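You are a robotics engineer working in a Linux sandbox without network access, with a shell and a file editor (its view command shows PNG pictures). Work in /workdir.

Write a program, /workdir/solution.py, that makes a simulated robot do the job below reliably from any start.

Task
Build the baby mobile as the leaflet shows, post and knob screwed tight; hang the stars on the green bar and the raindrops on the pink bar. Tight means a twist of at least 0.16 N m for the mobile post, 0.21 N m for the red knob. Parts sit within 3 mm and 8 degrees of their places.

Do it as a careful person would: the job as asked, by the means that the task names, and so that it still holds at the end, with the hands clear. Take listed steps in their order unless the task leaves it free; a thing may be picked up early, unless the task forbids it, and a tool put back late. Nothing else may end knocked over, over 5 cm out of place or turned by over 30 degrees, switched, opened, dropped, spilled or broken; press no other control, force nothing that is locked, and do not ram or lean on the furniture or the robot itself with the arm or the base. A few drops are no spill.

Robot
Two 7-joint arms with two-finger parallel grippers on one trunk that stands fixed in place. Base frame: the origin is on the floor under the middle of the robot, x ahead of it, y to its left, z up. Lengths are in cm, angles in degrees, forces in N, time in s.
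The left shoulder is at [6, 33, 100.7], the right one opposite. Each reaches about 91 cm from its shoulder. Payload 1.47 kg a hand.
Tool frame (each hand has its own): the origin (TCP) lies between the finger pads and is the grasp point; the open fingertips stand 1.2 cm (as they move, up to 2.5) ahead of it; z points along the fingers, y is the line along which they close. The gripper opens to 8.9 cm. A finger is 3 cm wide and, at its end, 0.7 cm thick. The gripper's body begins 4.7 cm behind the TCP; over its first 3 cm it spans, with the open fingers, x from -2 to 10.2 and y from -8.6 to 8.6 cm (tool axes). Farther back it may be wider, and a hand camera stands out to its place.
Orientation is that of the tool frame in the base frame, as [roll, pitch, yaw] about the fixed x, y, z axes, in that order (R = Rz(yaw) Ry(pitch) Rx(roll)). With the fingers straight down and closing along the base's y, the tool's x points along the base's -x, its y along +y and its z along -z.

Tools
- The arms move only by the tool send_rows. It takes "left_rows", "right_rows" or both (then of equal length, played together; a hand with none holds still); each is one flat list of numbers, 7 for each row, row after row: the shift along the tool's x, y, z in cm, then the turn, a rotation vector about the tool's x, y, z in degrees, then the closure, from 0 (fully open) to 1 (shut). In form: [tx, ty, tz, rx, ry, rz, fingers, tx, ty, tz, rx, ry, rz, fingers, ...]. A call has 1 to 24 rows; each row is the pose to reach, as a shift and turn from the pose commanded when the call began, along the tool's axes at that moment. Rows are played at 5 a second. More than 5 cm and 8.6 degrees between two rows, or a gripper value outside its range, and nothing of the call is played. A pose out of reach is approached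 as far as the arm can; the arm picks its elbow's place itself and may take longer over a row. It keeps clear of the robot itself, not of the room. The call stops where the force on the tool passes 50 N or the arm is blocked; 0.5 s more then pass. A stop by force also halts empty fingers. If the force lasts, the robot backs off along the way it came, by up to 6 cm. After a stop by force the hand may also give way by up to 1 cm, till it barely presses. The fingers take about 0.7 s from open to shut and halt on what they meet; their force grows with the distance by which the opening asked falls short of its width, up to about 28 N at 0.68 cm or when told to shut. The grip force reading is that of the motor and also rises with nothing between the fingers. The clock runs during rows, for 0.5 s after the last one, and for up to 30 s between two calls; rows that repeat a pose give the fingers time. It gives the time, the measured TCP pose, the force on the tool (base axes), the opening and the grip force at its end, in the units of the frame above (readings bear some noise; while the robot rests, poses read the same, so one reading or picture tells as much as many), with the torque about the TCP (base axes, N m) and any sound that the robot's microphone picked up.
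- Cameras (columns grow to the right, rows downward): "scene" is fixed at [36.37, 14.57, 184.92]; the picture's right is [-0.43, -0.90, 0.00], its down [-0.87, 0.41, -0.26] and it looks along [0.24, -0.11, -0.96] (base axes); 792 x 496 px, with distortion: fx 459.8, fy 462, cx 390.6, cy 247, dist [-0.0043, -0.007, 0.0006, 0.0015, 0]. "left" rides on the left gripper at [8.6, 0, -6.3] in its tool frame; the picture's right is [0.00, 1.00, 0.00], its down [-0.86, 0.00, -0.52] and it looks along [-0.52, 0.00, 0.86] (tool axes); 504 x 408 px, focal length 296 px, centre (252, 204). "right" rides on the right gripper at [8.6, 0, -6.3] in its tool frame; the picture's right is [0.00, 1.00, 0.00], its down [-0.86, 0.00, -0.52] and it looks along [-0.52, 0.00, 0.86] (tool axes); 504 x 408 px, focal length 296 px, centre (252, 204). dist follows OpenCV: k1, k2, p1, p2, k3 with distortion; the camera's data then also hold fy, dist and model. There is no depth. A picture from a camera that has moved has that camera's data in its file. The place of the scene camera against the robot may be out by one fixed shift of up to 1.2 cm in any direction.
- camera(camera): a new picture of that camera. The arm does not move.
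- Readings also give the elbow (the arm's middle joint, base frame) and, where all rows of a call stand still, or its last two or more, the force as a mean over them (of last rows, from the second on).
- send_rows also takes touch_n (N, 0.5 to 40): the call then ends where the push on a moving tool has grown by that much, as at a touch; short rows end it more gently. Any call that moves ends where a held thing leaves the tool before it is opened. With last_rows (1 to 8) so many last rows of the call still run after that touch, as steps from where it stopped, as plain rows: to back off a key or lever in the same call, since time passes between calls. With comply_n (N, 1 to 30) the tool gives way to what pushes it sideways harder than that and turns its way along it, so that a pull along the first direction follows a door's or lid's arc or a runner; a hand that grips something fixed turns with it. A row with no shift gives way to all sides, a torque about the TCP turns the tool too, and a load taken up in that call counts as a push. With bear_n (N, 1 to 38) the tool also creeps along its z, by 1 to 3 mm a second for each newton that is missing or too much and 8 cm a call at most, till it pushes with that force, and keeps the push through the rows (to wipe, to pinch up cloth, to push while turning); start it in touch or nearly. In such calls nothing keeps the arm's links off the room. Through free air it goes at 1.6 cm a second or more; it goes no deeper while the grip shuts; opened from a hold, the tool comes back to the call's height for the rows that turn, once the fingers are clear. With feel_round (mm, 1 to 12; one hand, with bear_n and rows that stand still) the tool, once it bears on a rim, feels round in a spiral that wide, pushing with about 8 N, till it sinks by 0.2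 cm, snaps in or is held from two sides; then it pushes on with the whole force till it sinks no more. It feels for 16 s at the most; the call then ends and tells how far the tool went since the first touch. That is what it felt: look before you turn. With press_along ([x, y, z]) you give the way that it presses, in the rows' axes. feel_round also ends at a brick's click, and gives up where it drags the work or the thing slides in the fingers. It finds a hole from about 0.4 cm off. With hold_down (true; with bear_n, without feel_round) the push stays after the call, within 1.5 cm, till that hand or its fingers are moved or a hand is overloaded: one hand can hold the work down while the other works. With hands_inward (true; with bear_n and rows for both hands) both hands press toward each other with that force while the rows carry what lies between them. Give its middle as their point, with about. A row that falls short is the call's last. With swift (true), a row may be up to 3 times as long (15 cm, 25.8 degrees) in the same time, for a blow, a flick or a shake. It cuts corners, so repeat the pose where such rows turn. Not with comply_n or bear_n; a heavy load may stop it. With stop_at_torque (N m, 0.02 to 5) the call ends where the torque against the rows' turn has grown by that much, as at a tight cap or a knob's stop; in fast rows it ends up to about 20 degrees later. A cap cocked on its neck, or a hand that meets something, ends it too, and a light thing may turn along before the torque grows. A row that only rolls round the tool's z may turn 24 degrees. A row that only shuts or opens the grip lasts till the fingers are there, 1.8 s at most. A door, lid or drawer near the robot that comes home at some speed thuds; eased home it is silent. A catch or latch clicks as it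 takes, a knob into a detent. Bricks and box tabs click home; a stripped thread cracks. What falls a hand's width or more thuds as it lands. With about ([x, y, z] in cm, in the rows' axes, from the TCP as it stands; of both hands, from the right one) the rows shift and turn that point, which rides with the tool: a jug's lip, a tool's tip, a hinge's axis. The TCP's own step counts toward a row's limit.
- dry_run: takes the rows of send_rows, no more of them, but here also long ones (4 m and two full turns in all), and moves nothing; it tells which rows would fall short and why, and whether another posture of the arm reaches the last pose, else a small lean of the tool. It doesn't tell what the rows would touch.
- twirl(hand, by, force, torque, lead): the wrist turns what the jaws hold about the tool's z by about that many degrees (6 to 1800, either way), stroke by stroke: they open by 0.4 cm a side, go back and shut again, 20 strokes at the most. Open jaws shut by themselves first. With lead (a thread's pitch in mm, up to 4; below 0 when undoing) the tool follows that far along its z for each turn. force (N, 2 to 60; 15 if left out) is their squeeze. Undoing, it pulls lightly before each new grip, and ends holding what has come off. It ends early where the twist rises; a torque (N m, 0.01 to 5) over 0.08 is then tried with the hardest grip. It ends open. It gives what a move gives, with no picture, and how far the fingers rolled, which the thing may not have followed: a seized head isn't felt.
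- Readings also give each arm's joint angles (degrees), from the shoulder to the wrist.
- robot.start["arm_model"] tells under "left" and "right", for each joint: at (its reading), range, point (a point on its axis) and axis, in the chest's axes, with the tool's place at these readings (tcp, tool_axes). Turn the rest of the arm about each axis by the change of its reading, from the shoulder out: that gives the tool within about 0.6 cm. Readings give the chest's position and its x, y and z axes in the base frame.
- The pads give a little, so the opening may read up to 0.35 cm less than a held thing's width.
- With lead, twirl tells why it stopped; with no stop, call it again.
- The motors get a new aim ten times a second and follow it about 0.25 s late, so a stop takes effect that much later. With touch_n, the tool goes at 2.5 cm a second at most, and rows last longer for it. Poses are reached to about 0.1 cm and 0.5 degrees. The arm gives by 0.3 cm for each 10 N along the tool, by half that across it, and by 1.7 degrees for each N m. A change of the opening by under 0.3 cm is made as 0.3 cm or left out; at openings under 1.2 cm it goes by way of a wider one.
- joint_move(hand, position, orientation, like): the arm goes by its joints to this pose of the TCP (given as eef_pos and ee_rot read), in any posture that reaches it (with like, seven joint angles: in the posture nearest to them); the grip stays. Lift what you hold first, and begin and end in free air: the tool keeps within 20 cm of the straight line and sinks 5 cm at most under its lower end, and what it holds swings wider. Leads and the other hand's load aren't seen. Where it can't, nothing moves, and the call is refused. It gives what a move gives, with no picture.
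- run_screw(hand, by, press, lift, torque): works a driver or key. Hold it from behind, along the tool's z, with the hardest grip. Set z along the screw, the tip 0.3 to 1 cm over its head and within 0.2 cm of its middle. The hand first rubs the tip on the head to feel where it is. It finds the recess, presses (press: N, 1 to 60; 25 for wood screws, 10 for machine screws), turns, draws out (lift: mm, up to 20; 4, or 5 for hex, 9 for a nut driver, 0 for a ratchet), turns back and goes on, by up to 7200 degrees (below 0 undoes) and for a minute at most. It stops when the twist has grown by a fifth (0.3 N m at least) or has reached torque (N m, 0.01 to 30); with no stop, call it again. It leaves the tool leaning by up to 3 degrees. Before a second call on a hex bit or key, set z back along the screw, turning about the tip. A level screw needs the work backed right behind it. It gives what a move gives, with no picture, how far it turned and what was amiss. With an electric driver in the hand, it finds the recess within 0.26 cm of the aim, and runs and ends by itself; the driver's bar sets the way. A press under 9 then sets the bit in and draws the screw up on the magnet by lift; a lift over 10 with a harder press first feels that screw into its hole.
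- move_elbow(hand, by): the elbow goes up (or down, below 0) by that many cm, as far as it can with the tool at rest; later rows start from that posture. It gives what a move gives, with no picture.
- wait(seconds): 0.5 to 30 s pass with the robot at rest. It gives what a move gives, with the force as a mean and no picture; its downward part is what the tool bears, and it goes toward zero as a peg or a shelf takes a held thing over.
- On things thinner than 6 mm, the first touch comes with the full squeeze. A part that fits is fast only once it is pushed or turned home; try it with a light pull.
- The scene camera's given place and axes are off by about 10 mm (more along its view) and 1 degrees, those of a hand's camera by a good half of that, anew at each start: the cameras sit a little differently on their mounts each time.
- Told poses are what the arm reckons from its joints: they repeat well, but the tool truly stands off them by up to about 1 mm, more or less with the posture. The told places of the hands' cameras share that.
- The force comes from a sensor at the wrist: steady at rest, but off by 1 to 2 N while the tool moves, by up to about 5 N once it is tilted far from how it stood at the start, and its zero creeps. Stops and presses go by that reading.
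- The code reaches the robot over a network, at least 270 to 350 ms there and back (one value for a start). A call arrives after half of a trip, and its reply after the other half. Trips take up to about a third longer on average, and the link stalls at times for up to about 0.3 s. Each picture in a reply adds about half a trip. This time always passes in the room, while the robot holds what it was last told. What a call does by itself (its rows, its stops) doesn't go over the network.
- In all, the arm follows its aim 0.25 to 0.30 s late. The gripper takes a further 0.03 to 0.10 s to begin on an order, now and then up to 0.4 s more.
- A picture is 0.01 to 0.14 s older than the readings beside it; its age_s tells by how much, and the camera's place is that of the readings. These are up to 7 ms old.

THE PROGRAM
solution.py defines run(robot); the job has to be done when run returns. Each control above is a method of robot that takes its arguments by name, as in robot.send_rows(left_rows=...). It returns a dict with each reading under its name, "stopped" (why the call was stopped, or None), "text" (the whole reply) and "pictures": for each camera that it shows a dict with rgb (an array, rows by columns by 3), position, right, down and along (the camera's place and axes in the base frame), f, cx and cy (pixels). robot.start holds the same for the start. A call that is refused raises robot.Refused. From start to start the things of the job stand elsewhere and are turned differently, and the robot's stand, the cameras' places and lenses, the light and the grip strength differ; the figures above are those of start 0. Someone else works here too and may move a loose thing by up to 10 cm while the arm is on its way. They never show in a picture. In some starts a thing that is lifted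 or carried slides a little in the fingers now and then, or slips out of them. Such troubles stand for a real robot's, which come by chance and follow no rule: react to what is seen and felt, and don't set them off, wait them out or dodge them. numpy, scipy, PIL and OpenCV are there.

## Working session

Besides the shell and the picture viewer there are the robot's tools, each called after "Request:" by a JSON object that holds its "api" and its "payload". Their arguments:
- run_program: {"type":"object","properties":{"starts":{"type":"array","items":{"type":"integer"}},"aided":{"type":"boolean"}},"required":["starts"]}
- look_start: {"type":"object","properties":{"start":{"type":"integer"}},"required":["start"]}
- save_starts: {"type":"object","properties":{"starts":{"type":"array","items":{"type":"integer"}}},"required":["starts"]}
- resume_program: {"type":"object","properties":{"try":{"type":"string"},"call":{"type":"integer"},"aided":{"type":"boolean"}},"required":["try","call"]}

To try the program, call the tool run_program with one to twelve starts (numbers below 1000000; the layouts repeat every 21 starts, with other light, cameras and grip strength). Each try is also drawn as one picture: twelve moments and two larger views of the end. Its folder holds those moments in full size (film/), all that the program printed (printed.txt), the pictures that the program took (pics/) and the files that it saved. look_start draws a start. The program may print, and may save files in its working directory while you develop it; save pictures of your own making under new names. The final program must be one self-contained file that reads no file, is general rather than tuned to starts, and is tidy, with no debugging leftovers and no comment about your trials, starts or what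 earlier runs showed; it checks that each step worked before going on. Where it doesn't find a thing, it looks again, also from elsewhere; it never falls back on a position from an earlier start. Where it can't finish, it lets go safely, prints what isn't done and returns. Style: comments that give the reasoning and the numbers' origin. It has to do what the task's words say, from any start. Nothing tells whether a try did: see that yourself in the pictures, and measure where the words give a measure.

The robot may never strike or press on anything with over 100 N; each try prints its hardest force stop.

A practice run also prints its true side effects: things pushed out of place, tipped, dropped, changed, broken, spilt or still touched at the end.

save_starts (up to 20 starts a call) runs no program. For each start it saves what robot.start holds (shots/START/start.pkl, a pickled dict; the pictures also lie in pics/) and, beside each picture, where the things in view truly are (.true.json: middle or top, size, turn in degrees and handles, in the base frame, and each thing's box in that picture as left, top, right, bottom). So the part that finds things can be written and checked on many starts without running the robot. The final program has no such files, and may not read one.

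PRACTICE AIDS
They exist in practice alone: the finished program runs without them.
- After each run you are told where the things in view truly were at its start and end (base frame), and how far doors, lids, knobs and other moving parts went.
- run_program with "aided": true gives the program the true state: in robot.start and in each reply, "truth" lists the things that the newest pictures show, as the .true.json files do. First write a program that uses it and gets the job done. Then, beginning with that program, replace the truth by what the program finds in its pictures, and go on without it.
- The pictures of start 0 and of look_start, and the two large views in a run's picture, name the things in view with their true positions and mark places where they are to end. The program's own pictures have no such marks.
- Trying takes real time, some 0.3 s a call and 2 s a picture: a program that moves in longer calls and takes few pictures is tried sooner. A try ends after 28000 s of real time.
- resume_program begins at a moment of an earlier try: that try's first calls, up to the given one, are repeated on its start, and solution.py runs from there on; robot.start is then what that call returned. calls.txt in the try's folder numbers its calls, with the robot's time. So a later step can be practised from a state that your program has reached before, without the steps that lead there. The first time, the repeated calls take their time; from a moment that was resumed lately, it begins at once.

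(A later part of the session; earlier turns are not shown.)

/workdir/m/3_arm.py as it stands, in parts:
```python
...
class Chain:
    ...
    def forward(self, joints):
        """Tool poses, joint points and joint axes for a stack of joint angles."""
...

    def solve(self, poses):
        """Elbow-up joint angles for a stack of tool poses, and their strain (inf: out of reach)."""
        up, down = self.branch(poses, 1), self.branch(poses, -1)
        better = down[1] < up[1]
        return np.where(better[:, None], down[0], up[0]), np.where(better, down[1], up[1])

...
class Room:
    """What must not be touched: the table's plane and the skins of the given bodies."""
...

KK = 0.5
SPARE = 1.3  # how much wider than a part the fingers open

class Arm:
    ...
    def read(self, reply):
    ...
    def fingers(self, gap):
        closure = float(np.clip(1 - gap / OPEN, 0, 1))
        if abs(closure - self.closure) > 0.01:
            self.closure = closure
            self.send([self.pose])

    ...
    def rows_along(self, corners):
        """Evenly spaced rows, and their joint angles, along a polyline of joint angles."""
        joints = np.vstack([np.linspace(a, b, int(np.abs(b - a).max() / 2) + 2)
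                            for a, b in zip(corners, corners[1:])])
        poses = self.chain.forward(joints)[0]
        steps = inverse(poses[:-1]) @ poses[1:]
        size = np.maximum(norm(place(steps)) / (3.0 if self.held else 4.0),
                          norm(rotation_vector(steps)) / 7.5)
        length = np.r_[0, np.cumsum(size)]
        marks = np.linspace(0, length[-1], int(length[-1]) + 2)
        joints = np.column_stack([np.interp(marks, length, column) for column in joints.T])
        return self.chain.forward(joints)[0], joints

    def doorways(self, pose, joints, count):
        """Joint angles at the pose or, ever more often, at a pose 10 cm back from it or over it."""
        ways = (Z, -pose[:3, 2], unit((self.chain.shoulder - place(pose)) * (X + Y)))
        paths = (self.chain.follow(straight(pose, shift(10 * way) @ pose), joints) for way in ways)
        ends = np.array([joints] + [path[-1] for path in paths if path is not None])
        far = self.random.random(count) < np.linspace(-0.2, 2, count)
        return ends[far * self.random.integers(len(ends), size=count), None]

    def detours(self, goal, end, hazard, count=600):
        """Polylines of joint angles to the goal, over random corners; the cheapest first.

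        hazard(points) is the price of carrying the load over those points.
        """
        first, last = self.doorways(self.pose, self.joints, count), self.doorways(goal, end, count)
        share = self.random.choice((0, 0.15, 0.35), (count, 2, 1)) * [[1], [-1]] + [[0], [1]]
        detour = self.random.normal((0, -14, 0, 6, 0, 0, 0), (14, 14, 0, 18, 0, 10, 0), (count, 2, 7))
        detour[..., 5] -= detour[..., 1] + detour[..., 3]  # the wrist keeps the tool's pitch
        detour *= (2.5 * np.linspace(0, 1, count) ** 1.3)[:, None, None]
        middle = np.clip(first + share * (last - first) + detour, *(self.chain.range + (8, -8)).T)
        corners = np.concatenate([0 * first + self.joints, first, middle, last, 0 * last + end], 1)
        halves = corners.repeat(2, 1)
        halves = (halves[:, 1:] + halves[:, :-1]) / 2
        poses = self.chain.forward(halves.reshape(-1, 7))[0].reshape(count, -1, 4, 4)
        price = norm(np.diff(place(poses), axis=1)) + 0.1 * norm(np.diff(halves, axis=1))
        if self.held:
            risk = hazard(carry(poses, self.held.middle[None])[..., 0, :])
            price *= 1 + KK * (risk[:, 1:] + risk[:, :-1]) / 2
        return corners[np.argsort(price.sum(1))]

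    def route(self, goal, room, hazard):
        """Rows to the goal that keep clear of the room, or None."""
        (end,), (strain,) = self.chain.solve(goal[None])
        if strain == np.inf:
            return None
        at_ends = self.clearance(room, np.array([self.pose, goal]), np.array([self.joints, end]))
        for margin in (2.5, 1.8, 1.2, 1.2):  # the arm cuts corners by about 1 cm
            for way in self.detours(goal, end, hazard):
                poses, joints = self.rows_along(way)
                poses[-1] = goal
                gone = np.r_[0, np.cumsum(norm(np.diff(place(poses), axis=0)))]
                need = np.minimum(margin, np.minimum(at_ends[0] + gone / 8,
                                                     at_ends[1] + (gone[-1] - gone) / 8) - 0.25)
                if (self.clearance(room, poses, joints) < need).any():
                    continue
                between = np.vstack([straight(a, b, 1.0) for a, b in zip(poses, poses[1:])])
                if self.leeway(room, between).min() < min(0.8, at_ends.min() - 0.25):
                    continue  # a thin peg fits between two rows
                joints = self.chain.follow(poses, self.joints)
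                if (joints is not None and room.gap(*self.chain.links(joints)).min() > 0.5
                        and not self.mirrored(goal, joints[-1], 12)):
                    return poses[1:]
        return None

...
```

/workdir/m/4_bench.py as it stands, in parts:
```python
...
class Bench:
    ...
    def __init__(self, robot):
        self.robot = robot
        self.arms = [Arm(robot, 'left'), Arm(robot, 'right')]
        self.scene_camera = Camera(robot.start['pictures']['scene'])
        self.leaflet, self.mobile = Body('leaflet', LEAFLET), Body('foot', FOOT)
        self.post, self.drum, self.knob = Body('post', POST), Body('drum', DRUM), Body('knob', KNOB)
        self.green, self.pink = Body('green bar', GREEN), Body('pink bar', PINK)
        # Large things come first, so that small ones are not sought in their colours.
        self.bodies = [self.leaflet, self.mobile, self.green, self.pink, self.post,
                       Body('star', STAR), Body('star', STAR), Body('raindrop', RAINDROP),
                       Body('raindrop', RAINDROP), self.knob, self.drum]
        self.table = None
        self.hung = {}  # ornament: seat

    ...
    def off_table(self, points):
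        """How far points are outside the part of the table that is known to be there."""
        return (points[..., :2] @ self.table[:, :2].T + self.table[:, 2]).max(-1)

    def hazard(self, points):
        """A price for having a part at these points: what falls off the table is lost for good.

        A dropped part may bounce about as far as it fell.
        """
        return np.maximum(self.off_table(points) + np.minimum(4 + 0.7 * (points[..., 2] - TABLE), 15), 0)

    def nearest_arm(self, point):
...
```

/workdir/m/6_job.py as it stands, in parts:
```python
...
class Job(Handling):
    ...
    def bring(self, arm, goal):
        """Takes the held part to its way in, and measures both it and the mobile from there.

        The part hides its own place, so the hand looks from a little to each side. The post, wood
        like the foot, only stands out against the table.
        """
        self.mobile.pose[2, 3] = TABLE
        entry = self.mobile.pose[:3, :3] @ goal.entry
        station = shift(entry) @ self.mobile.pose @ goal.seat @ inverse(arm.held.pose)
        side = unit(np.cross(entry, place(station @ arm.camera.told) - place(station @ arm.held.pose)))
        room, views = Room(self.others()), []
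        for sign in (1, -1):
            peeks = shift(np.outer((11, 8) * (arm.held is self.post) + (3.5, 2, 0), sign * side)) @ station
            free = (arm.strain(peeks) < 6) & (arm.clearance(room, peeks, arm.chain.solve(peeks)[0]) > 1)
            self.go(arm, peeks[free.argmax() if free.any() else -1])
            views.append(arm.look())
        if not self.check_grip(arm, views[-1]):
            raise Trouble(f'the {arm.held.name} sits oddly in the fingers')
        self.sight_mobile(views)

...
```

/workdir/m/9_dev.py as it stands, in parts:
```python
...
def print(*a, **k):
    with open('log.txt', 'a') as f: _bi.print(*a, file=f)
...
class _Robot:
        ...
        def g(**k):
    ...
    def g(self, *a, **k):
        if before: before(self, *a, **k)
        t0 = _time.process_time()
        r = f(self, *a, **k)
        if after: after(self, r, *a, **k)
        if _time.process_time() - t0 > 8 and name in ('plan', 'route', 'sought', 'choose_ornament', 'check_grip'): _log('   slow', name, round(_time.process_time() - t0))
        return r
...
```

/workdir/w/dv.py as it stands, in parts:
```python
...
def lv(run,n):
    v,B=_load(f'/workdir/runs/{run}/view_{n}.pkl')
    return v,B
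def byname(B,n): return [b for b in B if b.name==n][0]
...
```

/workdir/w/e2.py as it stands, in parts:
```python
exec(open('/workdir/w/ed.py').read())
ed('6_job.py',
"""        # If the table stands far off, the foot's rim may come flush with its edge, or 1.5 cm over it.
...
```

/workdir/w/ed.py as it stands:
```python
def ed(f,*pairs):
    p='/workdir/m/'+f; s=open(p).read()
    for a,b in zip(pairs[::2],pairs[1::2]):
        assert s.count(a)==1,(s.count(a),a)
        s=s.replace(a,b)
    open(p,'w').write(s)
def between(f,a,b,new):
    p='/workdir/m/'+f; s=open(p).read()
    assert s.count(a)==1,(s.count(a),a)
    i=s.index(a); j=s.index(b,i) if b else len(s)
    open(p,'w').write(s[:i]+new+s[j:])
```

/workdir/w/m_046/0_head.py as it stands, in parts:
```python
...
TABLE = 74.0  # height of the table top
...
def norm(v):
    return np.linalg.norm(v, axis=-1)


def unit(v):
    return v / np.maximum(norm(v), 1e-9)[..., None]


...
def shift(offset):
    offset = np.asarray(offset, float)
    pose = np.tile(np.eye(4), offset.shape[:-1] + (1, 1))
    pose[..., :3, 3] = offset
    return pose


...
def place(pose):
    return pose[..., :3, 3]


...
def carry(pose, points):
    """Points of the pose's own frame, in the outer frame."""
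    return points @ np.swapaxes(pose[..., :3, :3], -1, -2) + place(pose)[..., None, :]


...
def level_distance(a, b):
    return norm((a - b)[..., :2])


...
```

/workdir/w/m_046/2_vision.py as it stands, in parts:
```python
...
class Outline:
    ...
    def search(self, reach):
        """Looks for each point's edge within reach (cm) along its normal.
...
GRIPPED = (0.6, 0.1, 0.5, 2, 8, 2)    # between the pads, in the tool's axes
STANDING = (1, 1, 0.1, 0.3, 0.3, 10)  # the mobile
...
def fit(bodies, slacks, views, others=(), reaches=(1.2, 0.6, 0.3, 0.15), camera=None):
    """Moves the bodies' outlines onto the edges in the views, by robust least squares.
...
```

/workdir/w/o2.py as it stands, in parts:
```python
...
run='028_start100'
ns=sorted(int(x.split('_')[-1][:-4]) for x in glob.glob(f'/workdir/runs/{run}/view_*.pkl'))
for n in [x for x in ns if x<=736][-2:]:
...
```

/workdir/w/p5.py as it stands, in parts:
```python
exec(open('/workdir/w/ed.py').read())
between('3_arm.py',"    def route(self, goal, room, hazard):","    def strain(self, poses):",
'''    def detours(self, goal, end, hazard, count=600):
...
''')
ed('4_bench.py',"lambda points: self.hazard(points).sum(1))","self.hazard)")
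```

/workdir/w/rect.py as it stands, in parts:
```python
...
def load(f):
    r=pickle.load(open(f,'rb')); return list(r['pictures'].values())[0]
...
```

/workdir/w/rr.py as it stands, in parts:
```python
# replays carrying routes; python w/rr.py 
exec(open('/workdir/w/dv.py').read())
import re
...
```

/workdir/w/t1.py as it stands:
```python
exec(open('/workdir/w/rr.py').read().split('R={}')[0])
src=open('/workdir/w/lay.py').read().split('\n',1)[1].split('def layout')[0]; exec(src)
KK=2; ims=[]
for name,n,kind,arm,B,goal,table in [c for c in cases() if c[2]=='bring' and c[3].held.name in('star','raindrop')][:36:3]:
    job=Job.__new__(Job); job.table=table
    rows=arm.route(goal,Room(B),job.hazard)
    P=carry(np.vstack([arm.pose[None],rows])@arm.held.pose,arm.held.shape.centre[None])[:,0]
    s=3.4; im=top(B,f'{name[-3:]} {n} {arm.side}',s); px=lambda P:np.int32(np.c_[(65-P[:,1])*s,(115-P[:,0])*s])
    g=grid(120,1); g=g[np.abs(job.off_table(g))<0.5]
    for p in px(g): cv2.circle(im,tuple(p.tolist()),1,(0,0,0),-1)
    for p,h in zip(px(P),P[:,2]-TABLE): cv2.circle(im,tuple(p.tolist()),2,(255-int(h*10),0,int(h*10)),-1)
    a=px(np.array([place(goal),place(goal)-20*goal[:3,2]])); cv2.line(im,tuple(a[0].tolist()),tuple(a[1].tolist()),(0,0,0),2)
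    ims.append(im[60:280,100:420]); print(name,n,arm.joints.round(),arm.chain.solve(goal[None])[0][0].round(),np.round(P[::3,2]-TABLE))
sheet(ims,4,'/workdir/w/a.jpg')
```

View /workdir/w/a.jpg

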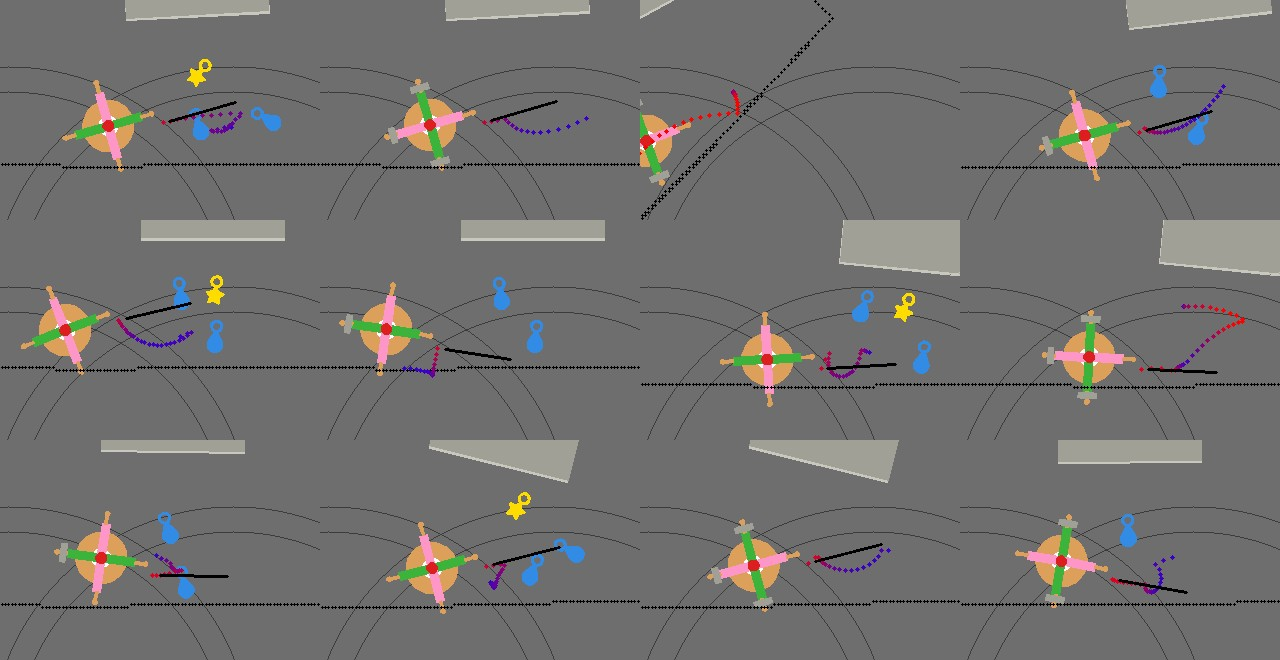

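```bash
cd /workdir; cat > w/e1.py <<'E'
exec(open('/workdir/w/ed.py').read())
between('3_arm.py','    def detours(','    def route(','''    def detours(self, goal, end, hazard, count=900):
        """Polylines of joint angles to the goal, over random corners; the cheapest first.

        hazard(points) tells how much dearer it is to carry the load through those points.
        """
        first, last = self.doorways(self.pose, self.joints, count), self.doorways(goal, end, count)
        share = self.random.choice((0, 0.15, 0.35), (count, 2, 1)) * [[1], [-1]] + [[0], [1]]
        even, boldness = first + share * (last - first), 2.5 * np.linspace(0, 1, count)[:, None, None] ** 1.3
        detour = self.random.normal((0, -14, 0, 6, 0, 0, 0), (14, 14, 0, 18, 0, 10, 0), (count, 2, 7))
        detour[..., 5] -= detour[..., 1] + detour[..., 3]  # the wrist keeps the tool's pitch
        middle = even + boldness * detour
        # A turning wrist makes the tool sag toward the robot, so every third way is drawn in space.
        start, stop, poses = (self.chain.tools(joints[::3]) for joints in (first, last, even))
        poses[..., :3, 3] = (place(start) + share[::3] * place(stop - start)
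                             + boldness[::3] * self.random.normal((2, 0, 1), 3, place(poses).shape))
        middle[::3] = self.chain.solve(poses.reshape(-1, 4, 4))[0].reshape(-1, 2, 7)
        middle = np.clip(middle, *(self.chain.range + (8, -8)).T)
        corners = np.concatenate([0 * first + self.joints, first, middle, last, 0 * last + end], 1)
        halves = corners.repeat(2, 1)
        halves = (halves[:, 1:] + halves[:, :-1]) / 2
        poses = self.chain.tools(halves)
        price = norm(np.diff(place(poses), axis=1)) + 0.1 * norm(np.diff(halves, axis=1))
        if self.held:
            risk = hazard(carry(poses, self.held.middle[None])[..., 0, :])
            price *= 1 + KK * (risk[:, 1:] + risk[:, :-1]) / 2
        return corners[np.argsort(price.sum(1))]

''')
ed('3_arm.py','''    def solve(self, poses):
''','''    def tools(self, joints):
        """Tool poses for joint angles in an array of any shape."""
        return self.forward(joints.reshape(-1, 7))[0].reshape(*joints.shape[:-1], 4, 4)

    def solve(self, poses):
''','poses = self.chain.forward(joints)[0]\n        steps','poses = self.chain.tools(joints)\n        steps',
'return self.chain.forward(joints)[0], joints','return self.chain.tools(joints), joints')
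E
python w/e1.py; export OMP_NUM_THREADS=1; python w/rr.py 0.5 > w/o1.txt & python w/rr.py 2 > w/o2.txt; wait; cat w/o1.txt w/o2.txt; sed -i 's/^KK=2/KK=1/' w/t1.py; python w/t1.py
```

```text
('bring', 'bar') 24 meanP sumP rows Pend dmin dend dstart [0.004, 0.076, 17.75, 0.038, 9.126, 12.177, 10.365]
('bring', 'drum') 12 meanP sumP rows Pend dmin dend dstart [0.002, 0.025, 11.083, 0.021, 12.474, 12.474, 22.603]
('bring', 'knob') 11 meanP sumP rows Pend dmin dend dstart [0.15, 3.041, 19.273, 0.303, 6.639, 8.38, 14.647]
('bring', 'orn') 41 meanP sumP rows Pend dmin dend dstart [0.058, 1.425, 24.463, 0.095, 8.438, 10.583, 16.906]
('bring', 'post') 12 meanP sumP rows Pend dmin dend dstart [0.108, 1.696, 17.083, 0.468, 0.67, 0.67, 13.931]
('set_down', 'bar') 7 meanP sumP rows Pend dmin dend dstart [0.0, 0.0, 13.714, 0.0, 9.353, 11.722, 15.34]
('set_down', 'drum') 1 meanP sumP rows Pend dmin dend dstart [0.0, 0.0, 16.0, 0.0, 17.438, 17.438, 35.424]
('set_down', 'knob') 12 meanP sumP rows Pend dmin dend dstart [0.003, 0.06, 16.833, 0.01, 12.585, 13.471, 21.652]
('set_down', 'orn') 5 meanP sumP rows Pend dmin dend dstart [0.0, 0.0, 14.6, 0.0, 17.575, 20.042, 22.759]
('set_down', 'post') 16 meanP sumP rows Pend dmin dend dstart [0.009, 0.204, 23.188, 0.032, 10.761, 12.755, 19.369]
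139.85956645011902
('bring', 'bar') 24 meanP sumP rows Pend dmin dend dstart [0.004, 0.071, 18.417, 0.038, 9.177, 12.177, 10.465]
('bring', 'drum') 12 meanP sumP rows Pend dmin dend dstart [0.002, 0.024, 11.333, 0.021, 12.474, 12.474, 22.749]
('bring', 'knob') 11 meanP sumP rows Pend dmin dend dstart [0.137, 2.966, 20.909, 0.303, 6.639, 8.38, 14.709]
('bring', 'orn') 41 meanP sumP rows Pend dmin dend dstart [0.053, 1.341, 25.122, 0.095, 8.511, 10.583, 16.958]
('bring', 'post') 12 meanP sumP rows Pend dmin dend dstart [0.108, 1.696, 17.083, 0.468, 0.67, 0.67, 13.931]
('set_down', 'bar') 7 meanP sumP rows Pend dmin dend dstart [0.0, 0.0, 13.714, 0.0, 9.353, 11.722, 15.34]
('set_down', 'drum') 1 meanP sumP rows Pend dmin dend dstart [0.0, 0.0, 16.0, 0.0, 17.438, 17.438, 35.424]
('set_down', 'knob') 12 meanP sumP rows Pend dmin dend dstart [0.004, 0.085, 16.833, 0.01, 12.608, 13.471, 21.675]
('set_down', 'orn') 5 meanP sumP rows Pend dmin dend dstart [0.0, 0.0, 14.6, 0.0, 17.575, 20.042, 22.759]
('set_down', 'post') 16 meanP sumP rows Pend dmin dend dstart [0.009, 0.2, 23.688, 0.032, 10.761, 12.755, 19.453]
126.1703691482544
049_start177 677 [ -8.  28.  10. 105.  -7.  47.   4.] [  -7.   47.    0.   80.   76.  108. -130.] [ 6.  9.  9. 10. 12. 15. 19.]
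049_start177 933 [-12.  32.   6.  99.  -4.  49. -65.] [  -7.   48.    0.   78.   76.  108. -129.] [ 6. 12. 12. 13. 16. 19.]
049_start178 733 [22. 51.  3. 66. -3. 63. 82.] [ -50.   46.   -0.   95.   66.  109. -130.] [ 6. 15. 21. 26. 33. 39. 35. 29. 23. 18. 15. 13. 14. 16.]
049_start179 802 [-15.  54.  12.  62. -11.  65.  28.] [ -12.   44.    0.   85.   71.  111. -133.] [ 6.  8. 12. 13. 14. 15. 17. 19. 21.]
049_start180 636 [  5.  53.  22.  63. -22.  82. -10.] [   7.   56.    0.   59.   75.   90. -147.] [ 6.  9.  9.  9. 11. 13. 17.]
049_start180 824 [  46.   34.    3.   97.  -20.   42. -111.] [  13.   20.    0.  113.   93.   64. -130.] [ 6.  7.  7.  9. 13. 17.]
049_start181 654 [-15.  26.  19. 110. -10.  46. -21.] [ -15.   27.    0.  113.   76.  101. -141.] [ 6.  5.  7. 11. 16. 22. 22.]
049_start181 910 [-4. 41. 10. 84. -8. 55. 43.] [ -15.   27.    0.  119.   80.   97. -132.] [ 6. 13. 22. 24. 25. 26. 27. 28. 26. 23.]
049_start183 897 [ 5. 55. 21. 61. -7. 77. 48.] [  -2.   19.    0.  112.   80.   83. -100.] [ 6.  8. 11. 13. 17. 22. 25. 23.]
049_start184 616 [  9.  26.  12. 109.  -7.  46.  27.] [  -8.   45.    0.   84.   75.  107. -131.] [ 6.  5.  8. 12. 16. 19. 19. 20. 21.]
049_start184 870 [-11.  36.  11.  93.  -7.  52. -57.] [  -9.   47.    0.   81.   75.  108. -130.] [ 6.  8. 11. 14. 19. 20.]
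049_start185 732 [-12.  28.  22. 107. -15.  47.  73.] [  -3.   24.    0.  123.   96.   86. -133.] [ 6. 15. 16. 15. 14. 15. 17. 19. 21. 22. 22.]
```

View /workdir/w/a.jpg

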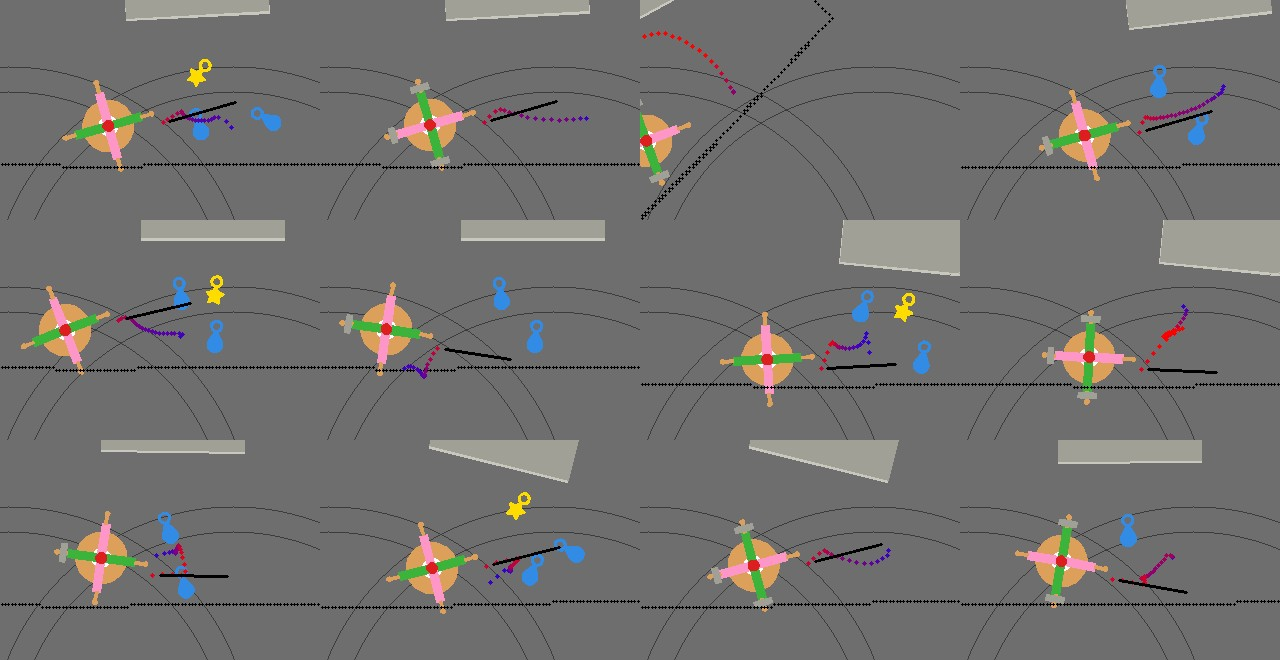

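```bash
cd /workdir; cat > w/e1.py <<'E'
exec(open('/workdir/w/ed.py').read())
ed('3_arm.py','KK = 0.5\n','','1 + KK * (risk','1 + (risk')
ed('4_bench.py','''        A dropped part may bounce about as far as it fell.
        """
        return np.maximum(self.off_table(points) + np.minimum(4 + 0.7 * (points[..., 2] - TABLE), 15), 0)
''','''        A part may bounce or roll about as far as it fell, so it is best carried low.
        """
        height = points[..., 2] - TABLE
        return np.maximum(self.off_table(points) + np.minimum(4 + 0.7 * height, 15), 0) + 0.1 * height
''')
ed('6_job.py','''        The part hides its own place, so the hand looks from a little to each side. The post, wood
        like the foot, only stands out against the table.
''','''        The part hides its own place, so the hand looks from a little to each side; it arrives on
        the side away from the table's edge. The post, wood like the foot, only stands out against
        the table, so it goes farther out on that side, and does so last.
''','''        room, views = Room(self.others()), []
        for sign in (1, -1):
            peeks = shift(np.outer((11, 8) * (arm.held is self.post) + (3.5, 2, 0), sign * side)) @ station
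''','''        side = min(side, -side, key=lambda way: self.off_table(place(station) + way))
        room, views, near = Room(self.others()), [], np.array((3.5, 2, 0))
        for offsets in (-near, (11, 8, *near)) if arm.held is self.post else (near, -near):
            peeks = shift(np.outer(offsets, side)) @ station
''')
E
python w/e1.py; ./mk.sh; cat > w/hs2.py <<'E'
exec(open('/workdir/w/dv.py').read())
import re
# true along-peg error at release, against what the views say
out=[]
for f in sorted(glob.glob('/workdir/runs/049_*/log.txt')):
    run=f.split('/')[-2]; L=open(f).read().split('\n')
    ns=sorted(int(g.split('_')[-1][:-4]) for g in glob.glob(f'/workdir/runs/{run}/view_*.pkl'))
    for i,l in enumerate(L):
        m=re.search(r'^\[(\d+) .*misfit (star|raindrop) \[([^\]]*)\]',l)
        if not(m and 'mobile' in L[i-1] and 'mobile' in L[i-2]): continue
        n=int(m.group(1)); e=float(m.group(3).split()[2])
        T=json.load(open(f'/workdir/runs/{run}/truth_{n}.json'))
        ax=[t for t in T if any(k in t['name'] for k in('knob','drum','green','pink'))]
        if not ax: continue
        ax=np.mean([t['centre'] for t in ax],0)
        v,B=lv(run,n); tool=place(v.tool)
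        o=min([t for t in T if m.group(2) in t['name']],key=lambda t:norm(np.array(t['centre'])-tool))
        r=level_distance(np.array(o['centre']),ax)
        h=ns[ns.index(n)-1]; v,B=lv(run,h); arm=v.fingers[0].holder; part=arm.held; mob=byname(B,'foot')
        others=[b for b in B if b is not mob and not b.holder]
        rm=fit([mob],[STANDING],[v],others+[part])[0]; top=carry(rm.body.pose,np.array([[0,0,23.2]]))[0]
        rp=fit([part],[GRIPPED],[v],others+[rm.body])[0]
        r_seen=level_distance(place(v.tool@rp.body.pose),top); r_hand=level_distance(place(v.tool@part.pose),top)
        outw=unit((place(v.tool@part.pose)-top)*(X+Y))
        out.append((m.group(2),r-11.26,e,r_seen-r_hand,(top-ax)@outw,place(part.pose)[0],rp.support))
        print(run,n,m.group(2)[:4],arm.side[0],'true %.2f misfit %.2f seen-hand %.2f moberr %.2f x %.1f sup %.2f'%out[-1][1:])
pickle.dump(out,open('/workdir/w/hs2.pkl','wb'))
for k in('star','raindrop'):
    A=np.array([o[1:] for o in out if o[0]==k]); print(k,A.mean(0),A.std(0),'corr',np.corrcoef(A.T)[0],'true-misfit',(A[:,0]-A[:,1]).std(),'true-seen',(A[:,0]-A[:,2]).mean(),(A[:,0]-A[:,2]).std())
E
OMP_NUM_THREADS=1 python w/hs2.py
```

```text
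2528 solution.py
049_start177 698 star r true 0.07 misfit -0.03 seen-hand -0.07 moberr 0.07 x -0.1 sup 0.84
049_start177 791 star r true -0.06 misfit -0.26 seen-hand -0.12 moberr -0.02 x 0.0 sup 0.85
049_start177 860 rain r true 0.11 misfit 0.07 seen-hand -0.04 moberr 0.02 x -0.1 sup 0.90
049_start177 953 rain r true 0.09 misfit -0.05 seen-hand -0.12 moberr 0.04 x -0.1 sup 0.90
049_start178 646 star l true 0.06 misfit -0.01 seen-hand -0.15 moberr 0.03 x -0.1 sup 0.77
049_start178 685 star r true 0.15 misfit -0.22 seen-hand -0.09 moberr -0.06 x 0.8 sup 0.85
049_start178 753 rain l true 0.07 misfit 0.14 seen-hand -0.03 moberr 0.03 x 5.3 sup 0.86
049_start178 844 rain l true 0.13 misfit 0.08 seen-hand -0.04 moberr 0.11 x 0.0 sup 0.78
049_start179 700 star r true 0.17 misfit 0.07 seen-hand -0.07 moberr 0.03 x 0.0 sup 0.89
049_start179 823 star r true 0.22 misfit 0.06 seen-hand -0.07 moberr 0.08 x 0.0 sup 0.88
049_start179 889 rain r true 0.16 misfit 0.09 seen-hand -0.07 moberr 0.04 x -0.1 sup 0.93
049_start179 1010 rain r true 0.12 misfit 0.22 seen-hand 0.05 moberr 0.05 x 5.3 sup 0.92
049_start180 656 star r true 0.15 misfit -0.00 seen-hand -0.01 moberr 0.05 x 0.0 sup 0.74
049_start180 843 star r true 0.11 misfit -0.01 seen-hand -0.06 moberr 0.07 x -0.1 sup 0.67
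049_start180 956 rain r true 0.15 misfit -0.06 seen-hand -0.08 moberr 0.08 x 0.0 sup 0.91
049_start180 1024 rain r true 0.04 misfit 0.04 seen-hand -0.04 moberr 0.03 x 5.2 sup 0.90
049_start181 675 star r true 0.03 misfit -0.08 seen-hand -0.09 moberr -0.03 x -0.0 sup 0.90
049_start181 767 star r true 0.04 misfit -0.03 seen-hand -0.10 moberr 0.01 x -0.0 sup 0.90
049_start181 836 rain r true 0.15 misfit 0.17 seen-hand 0.06 moberr 0.01 x 5.2 sup 0.92
049_start181 931 rain r true 0.15 misfit 0.17 seen-hand 0.06 moberr -0.01 x 5.2 sup 0.93
049_start182 986 star r true 0.12 misfit 0.05 seen-hand -0.09 moberr -0.01 x 0.0 sup 0.83
049_start183 829 star r true 0.13 misfit -0.15 seen-hand -0.06 moberr 0.04 x -0.0 sup 0.89
049_start183 919 star r true 0.10 misfit -0.00 seen-hand 0.05 moberr 0.06 x -0.0 sup 0.80
049_start183 1008 rain r true 0.03 misfit -0.01 seen-hand 0.04 moberr 0.09 x 5.2 sup 0.94
049_start183 1049 rain l true 0.08 misfit 0.09 seen-hand 0.09 moberr -0.11 x 5.8 sup 0.83
049_start184 636 star r true 0.02 misfit -0.07 seen-hand -0.10 moberr 0.06 x -0.0 sup 0.80
049_start184 730 star r true -0.01 misfit -0.23 seen-hand -0.13 moberr 0.07 x 0.0 sup 0.83
049_start184 797 rain r true 0.04 misfit -0.08 seen-hand -0.12 moberr 0.11 x -0.0 sup 0.92
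049_start184 890 rain r true 0.08 misfit -0.11 seen-hand -0.13 moberr 0.09 x 0.0 sup 0.88
049_start185 616 star r true 0.11 misfit -0.07 seen-hand -0.01 moberr 0.03 x -0.0 sup 0.84
049_start185 683 star r true -0.07 misfit -0.25 seen-hand -0.07 moberr 0.02 x -0.1 sup 0.79
049_start185 754 rain r true 0.17 misfit -0.03 seen-hand -0.06 moberr 0.11 x 5.2 sup 0.77
049_start185 851 rain r true 0.10 misfit -0.22 seen-hand -0.17 moberr 0.06 x 0.0 sup 0.82
049_start186 624 star r true 0.12 misfit 0.05 seen-hand -0.05 moberr 0.05 x -0.0 sup 0.82
049_start186 718 star r true 0.19 misfit -0.21 seen-hand -0.06 moberr 0.06 x 0.0 sup 0.87
049_start186 789 rain r true 0.27 misfit 0.20 seen-hand 0.08 moberr 0.09 x 5.7 sup 0.90
049_start186 877 rain r true 0.15 misfit 0.14 seen-hand 0.05 moberr 0.10 x 4.9 sup 0.92
049_start188 621 star r true 0.06 misfit -0.14 seen-hand -0.14 moberr 0.01 x 0.0 sup 0.80
049_start188 713 star r true 0.04 misfit -0.12 seen-hand -0.13 moberr -0.05 x 0.0 sup 0.80
star [ 0.08 -0.08 -0.08  0.03  0.02  0.83] [0.07 0.11 0.05 0.04 0.18 0.06] corr [1.   0.53 0.41 0.29 0.27 0.14] true-misfit 0.0910815316300039 true-seen 0.16066354400768806 0.0702510978161719
raindrop [ 0.12  0.05 -0.03  0.05  2.95  0.89] [0.06 0.12 0.08 0.05 2.66 0.05] corr [ 1.    0.43  0.32  0.16  0.13 -0.05] true-misfit 0.10610064966528933 true-seen 0.14254763528781844 0.08062137545922793
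```

```bash
cd /workdir; ls; ls m; wc -l m/*.py; cat mk.sh; cat w/cfg.json; df -h . | tail -1
```

```text
m
mk.sh
pics
runs
shots
solution.py
start0
w
0_head.py
1_parts.py
2_vision.py
3_arm.py
4_bench.py
5_handle.py
6_job.py
9_dev.py
   121 m/0_head.py
   280 m/1_parts.py
   433 m/2_vision.py
   384 m/3_arm.py
   243 m/4_bench.py
   389 m/5_handle.py
   547 m/6_job.py
   131 m/9_dev.py
  2528 total
#!/bin/bash
# mk.sh [final]
cd /workdir
if [ "$1" = final ]; then cat m/[0-8]*.py > solution.py; else cat m/[0-9]*.py > solution.py; fi
OMP_NUM_THREADS=1 python -c "import solution" && wc -l solution.py
{"views":1}
/dev/vda        252G   56G   26G  69% /
```

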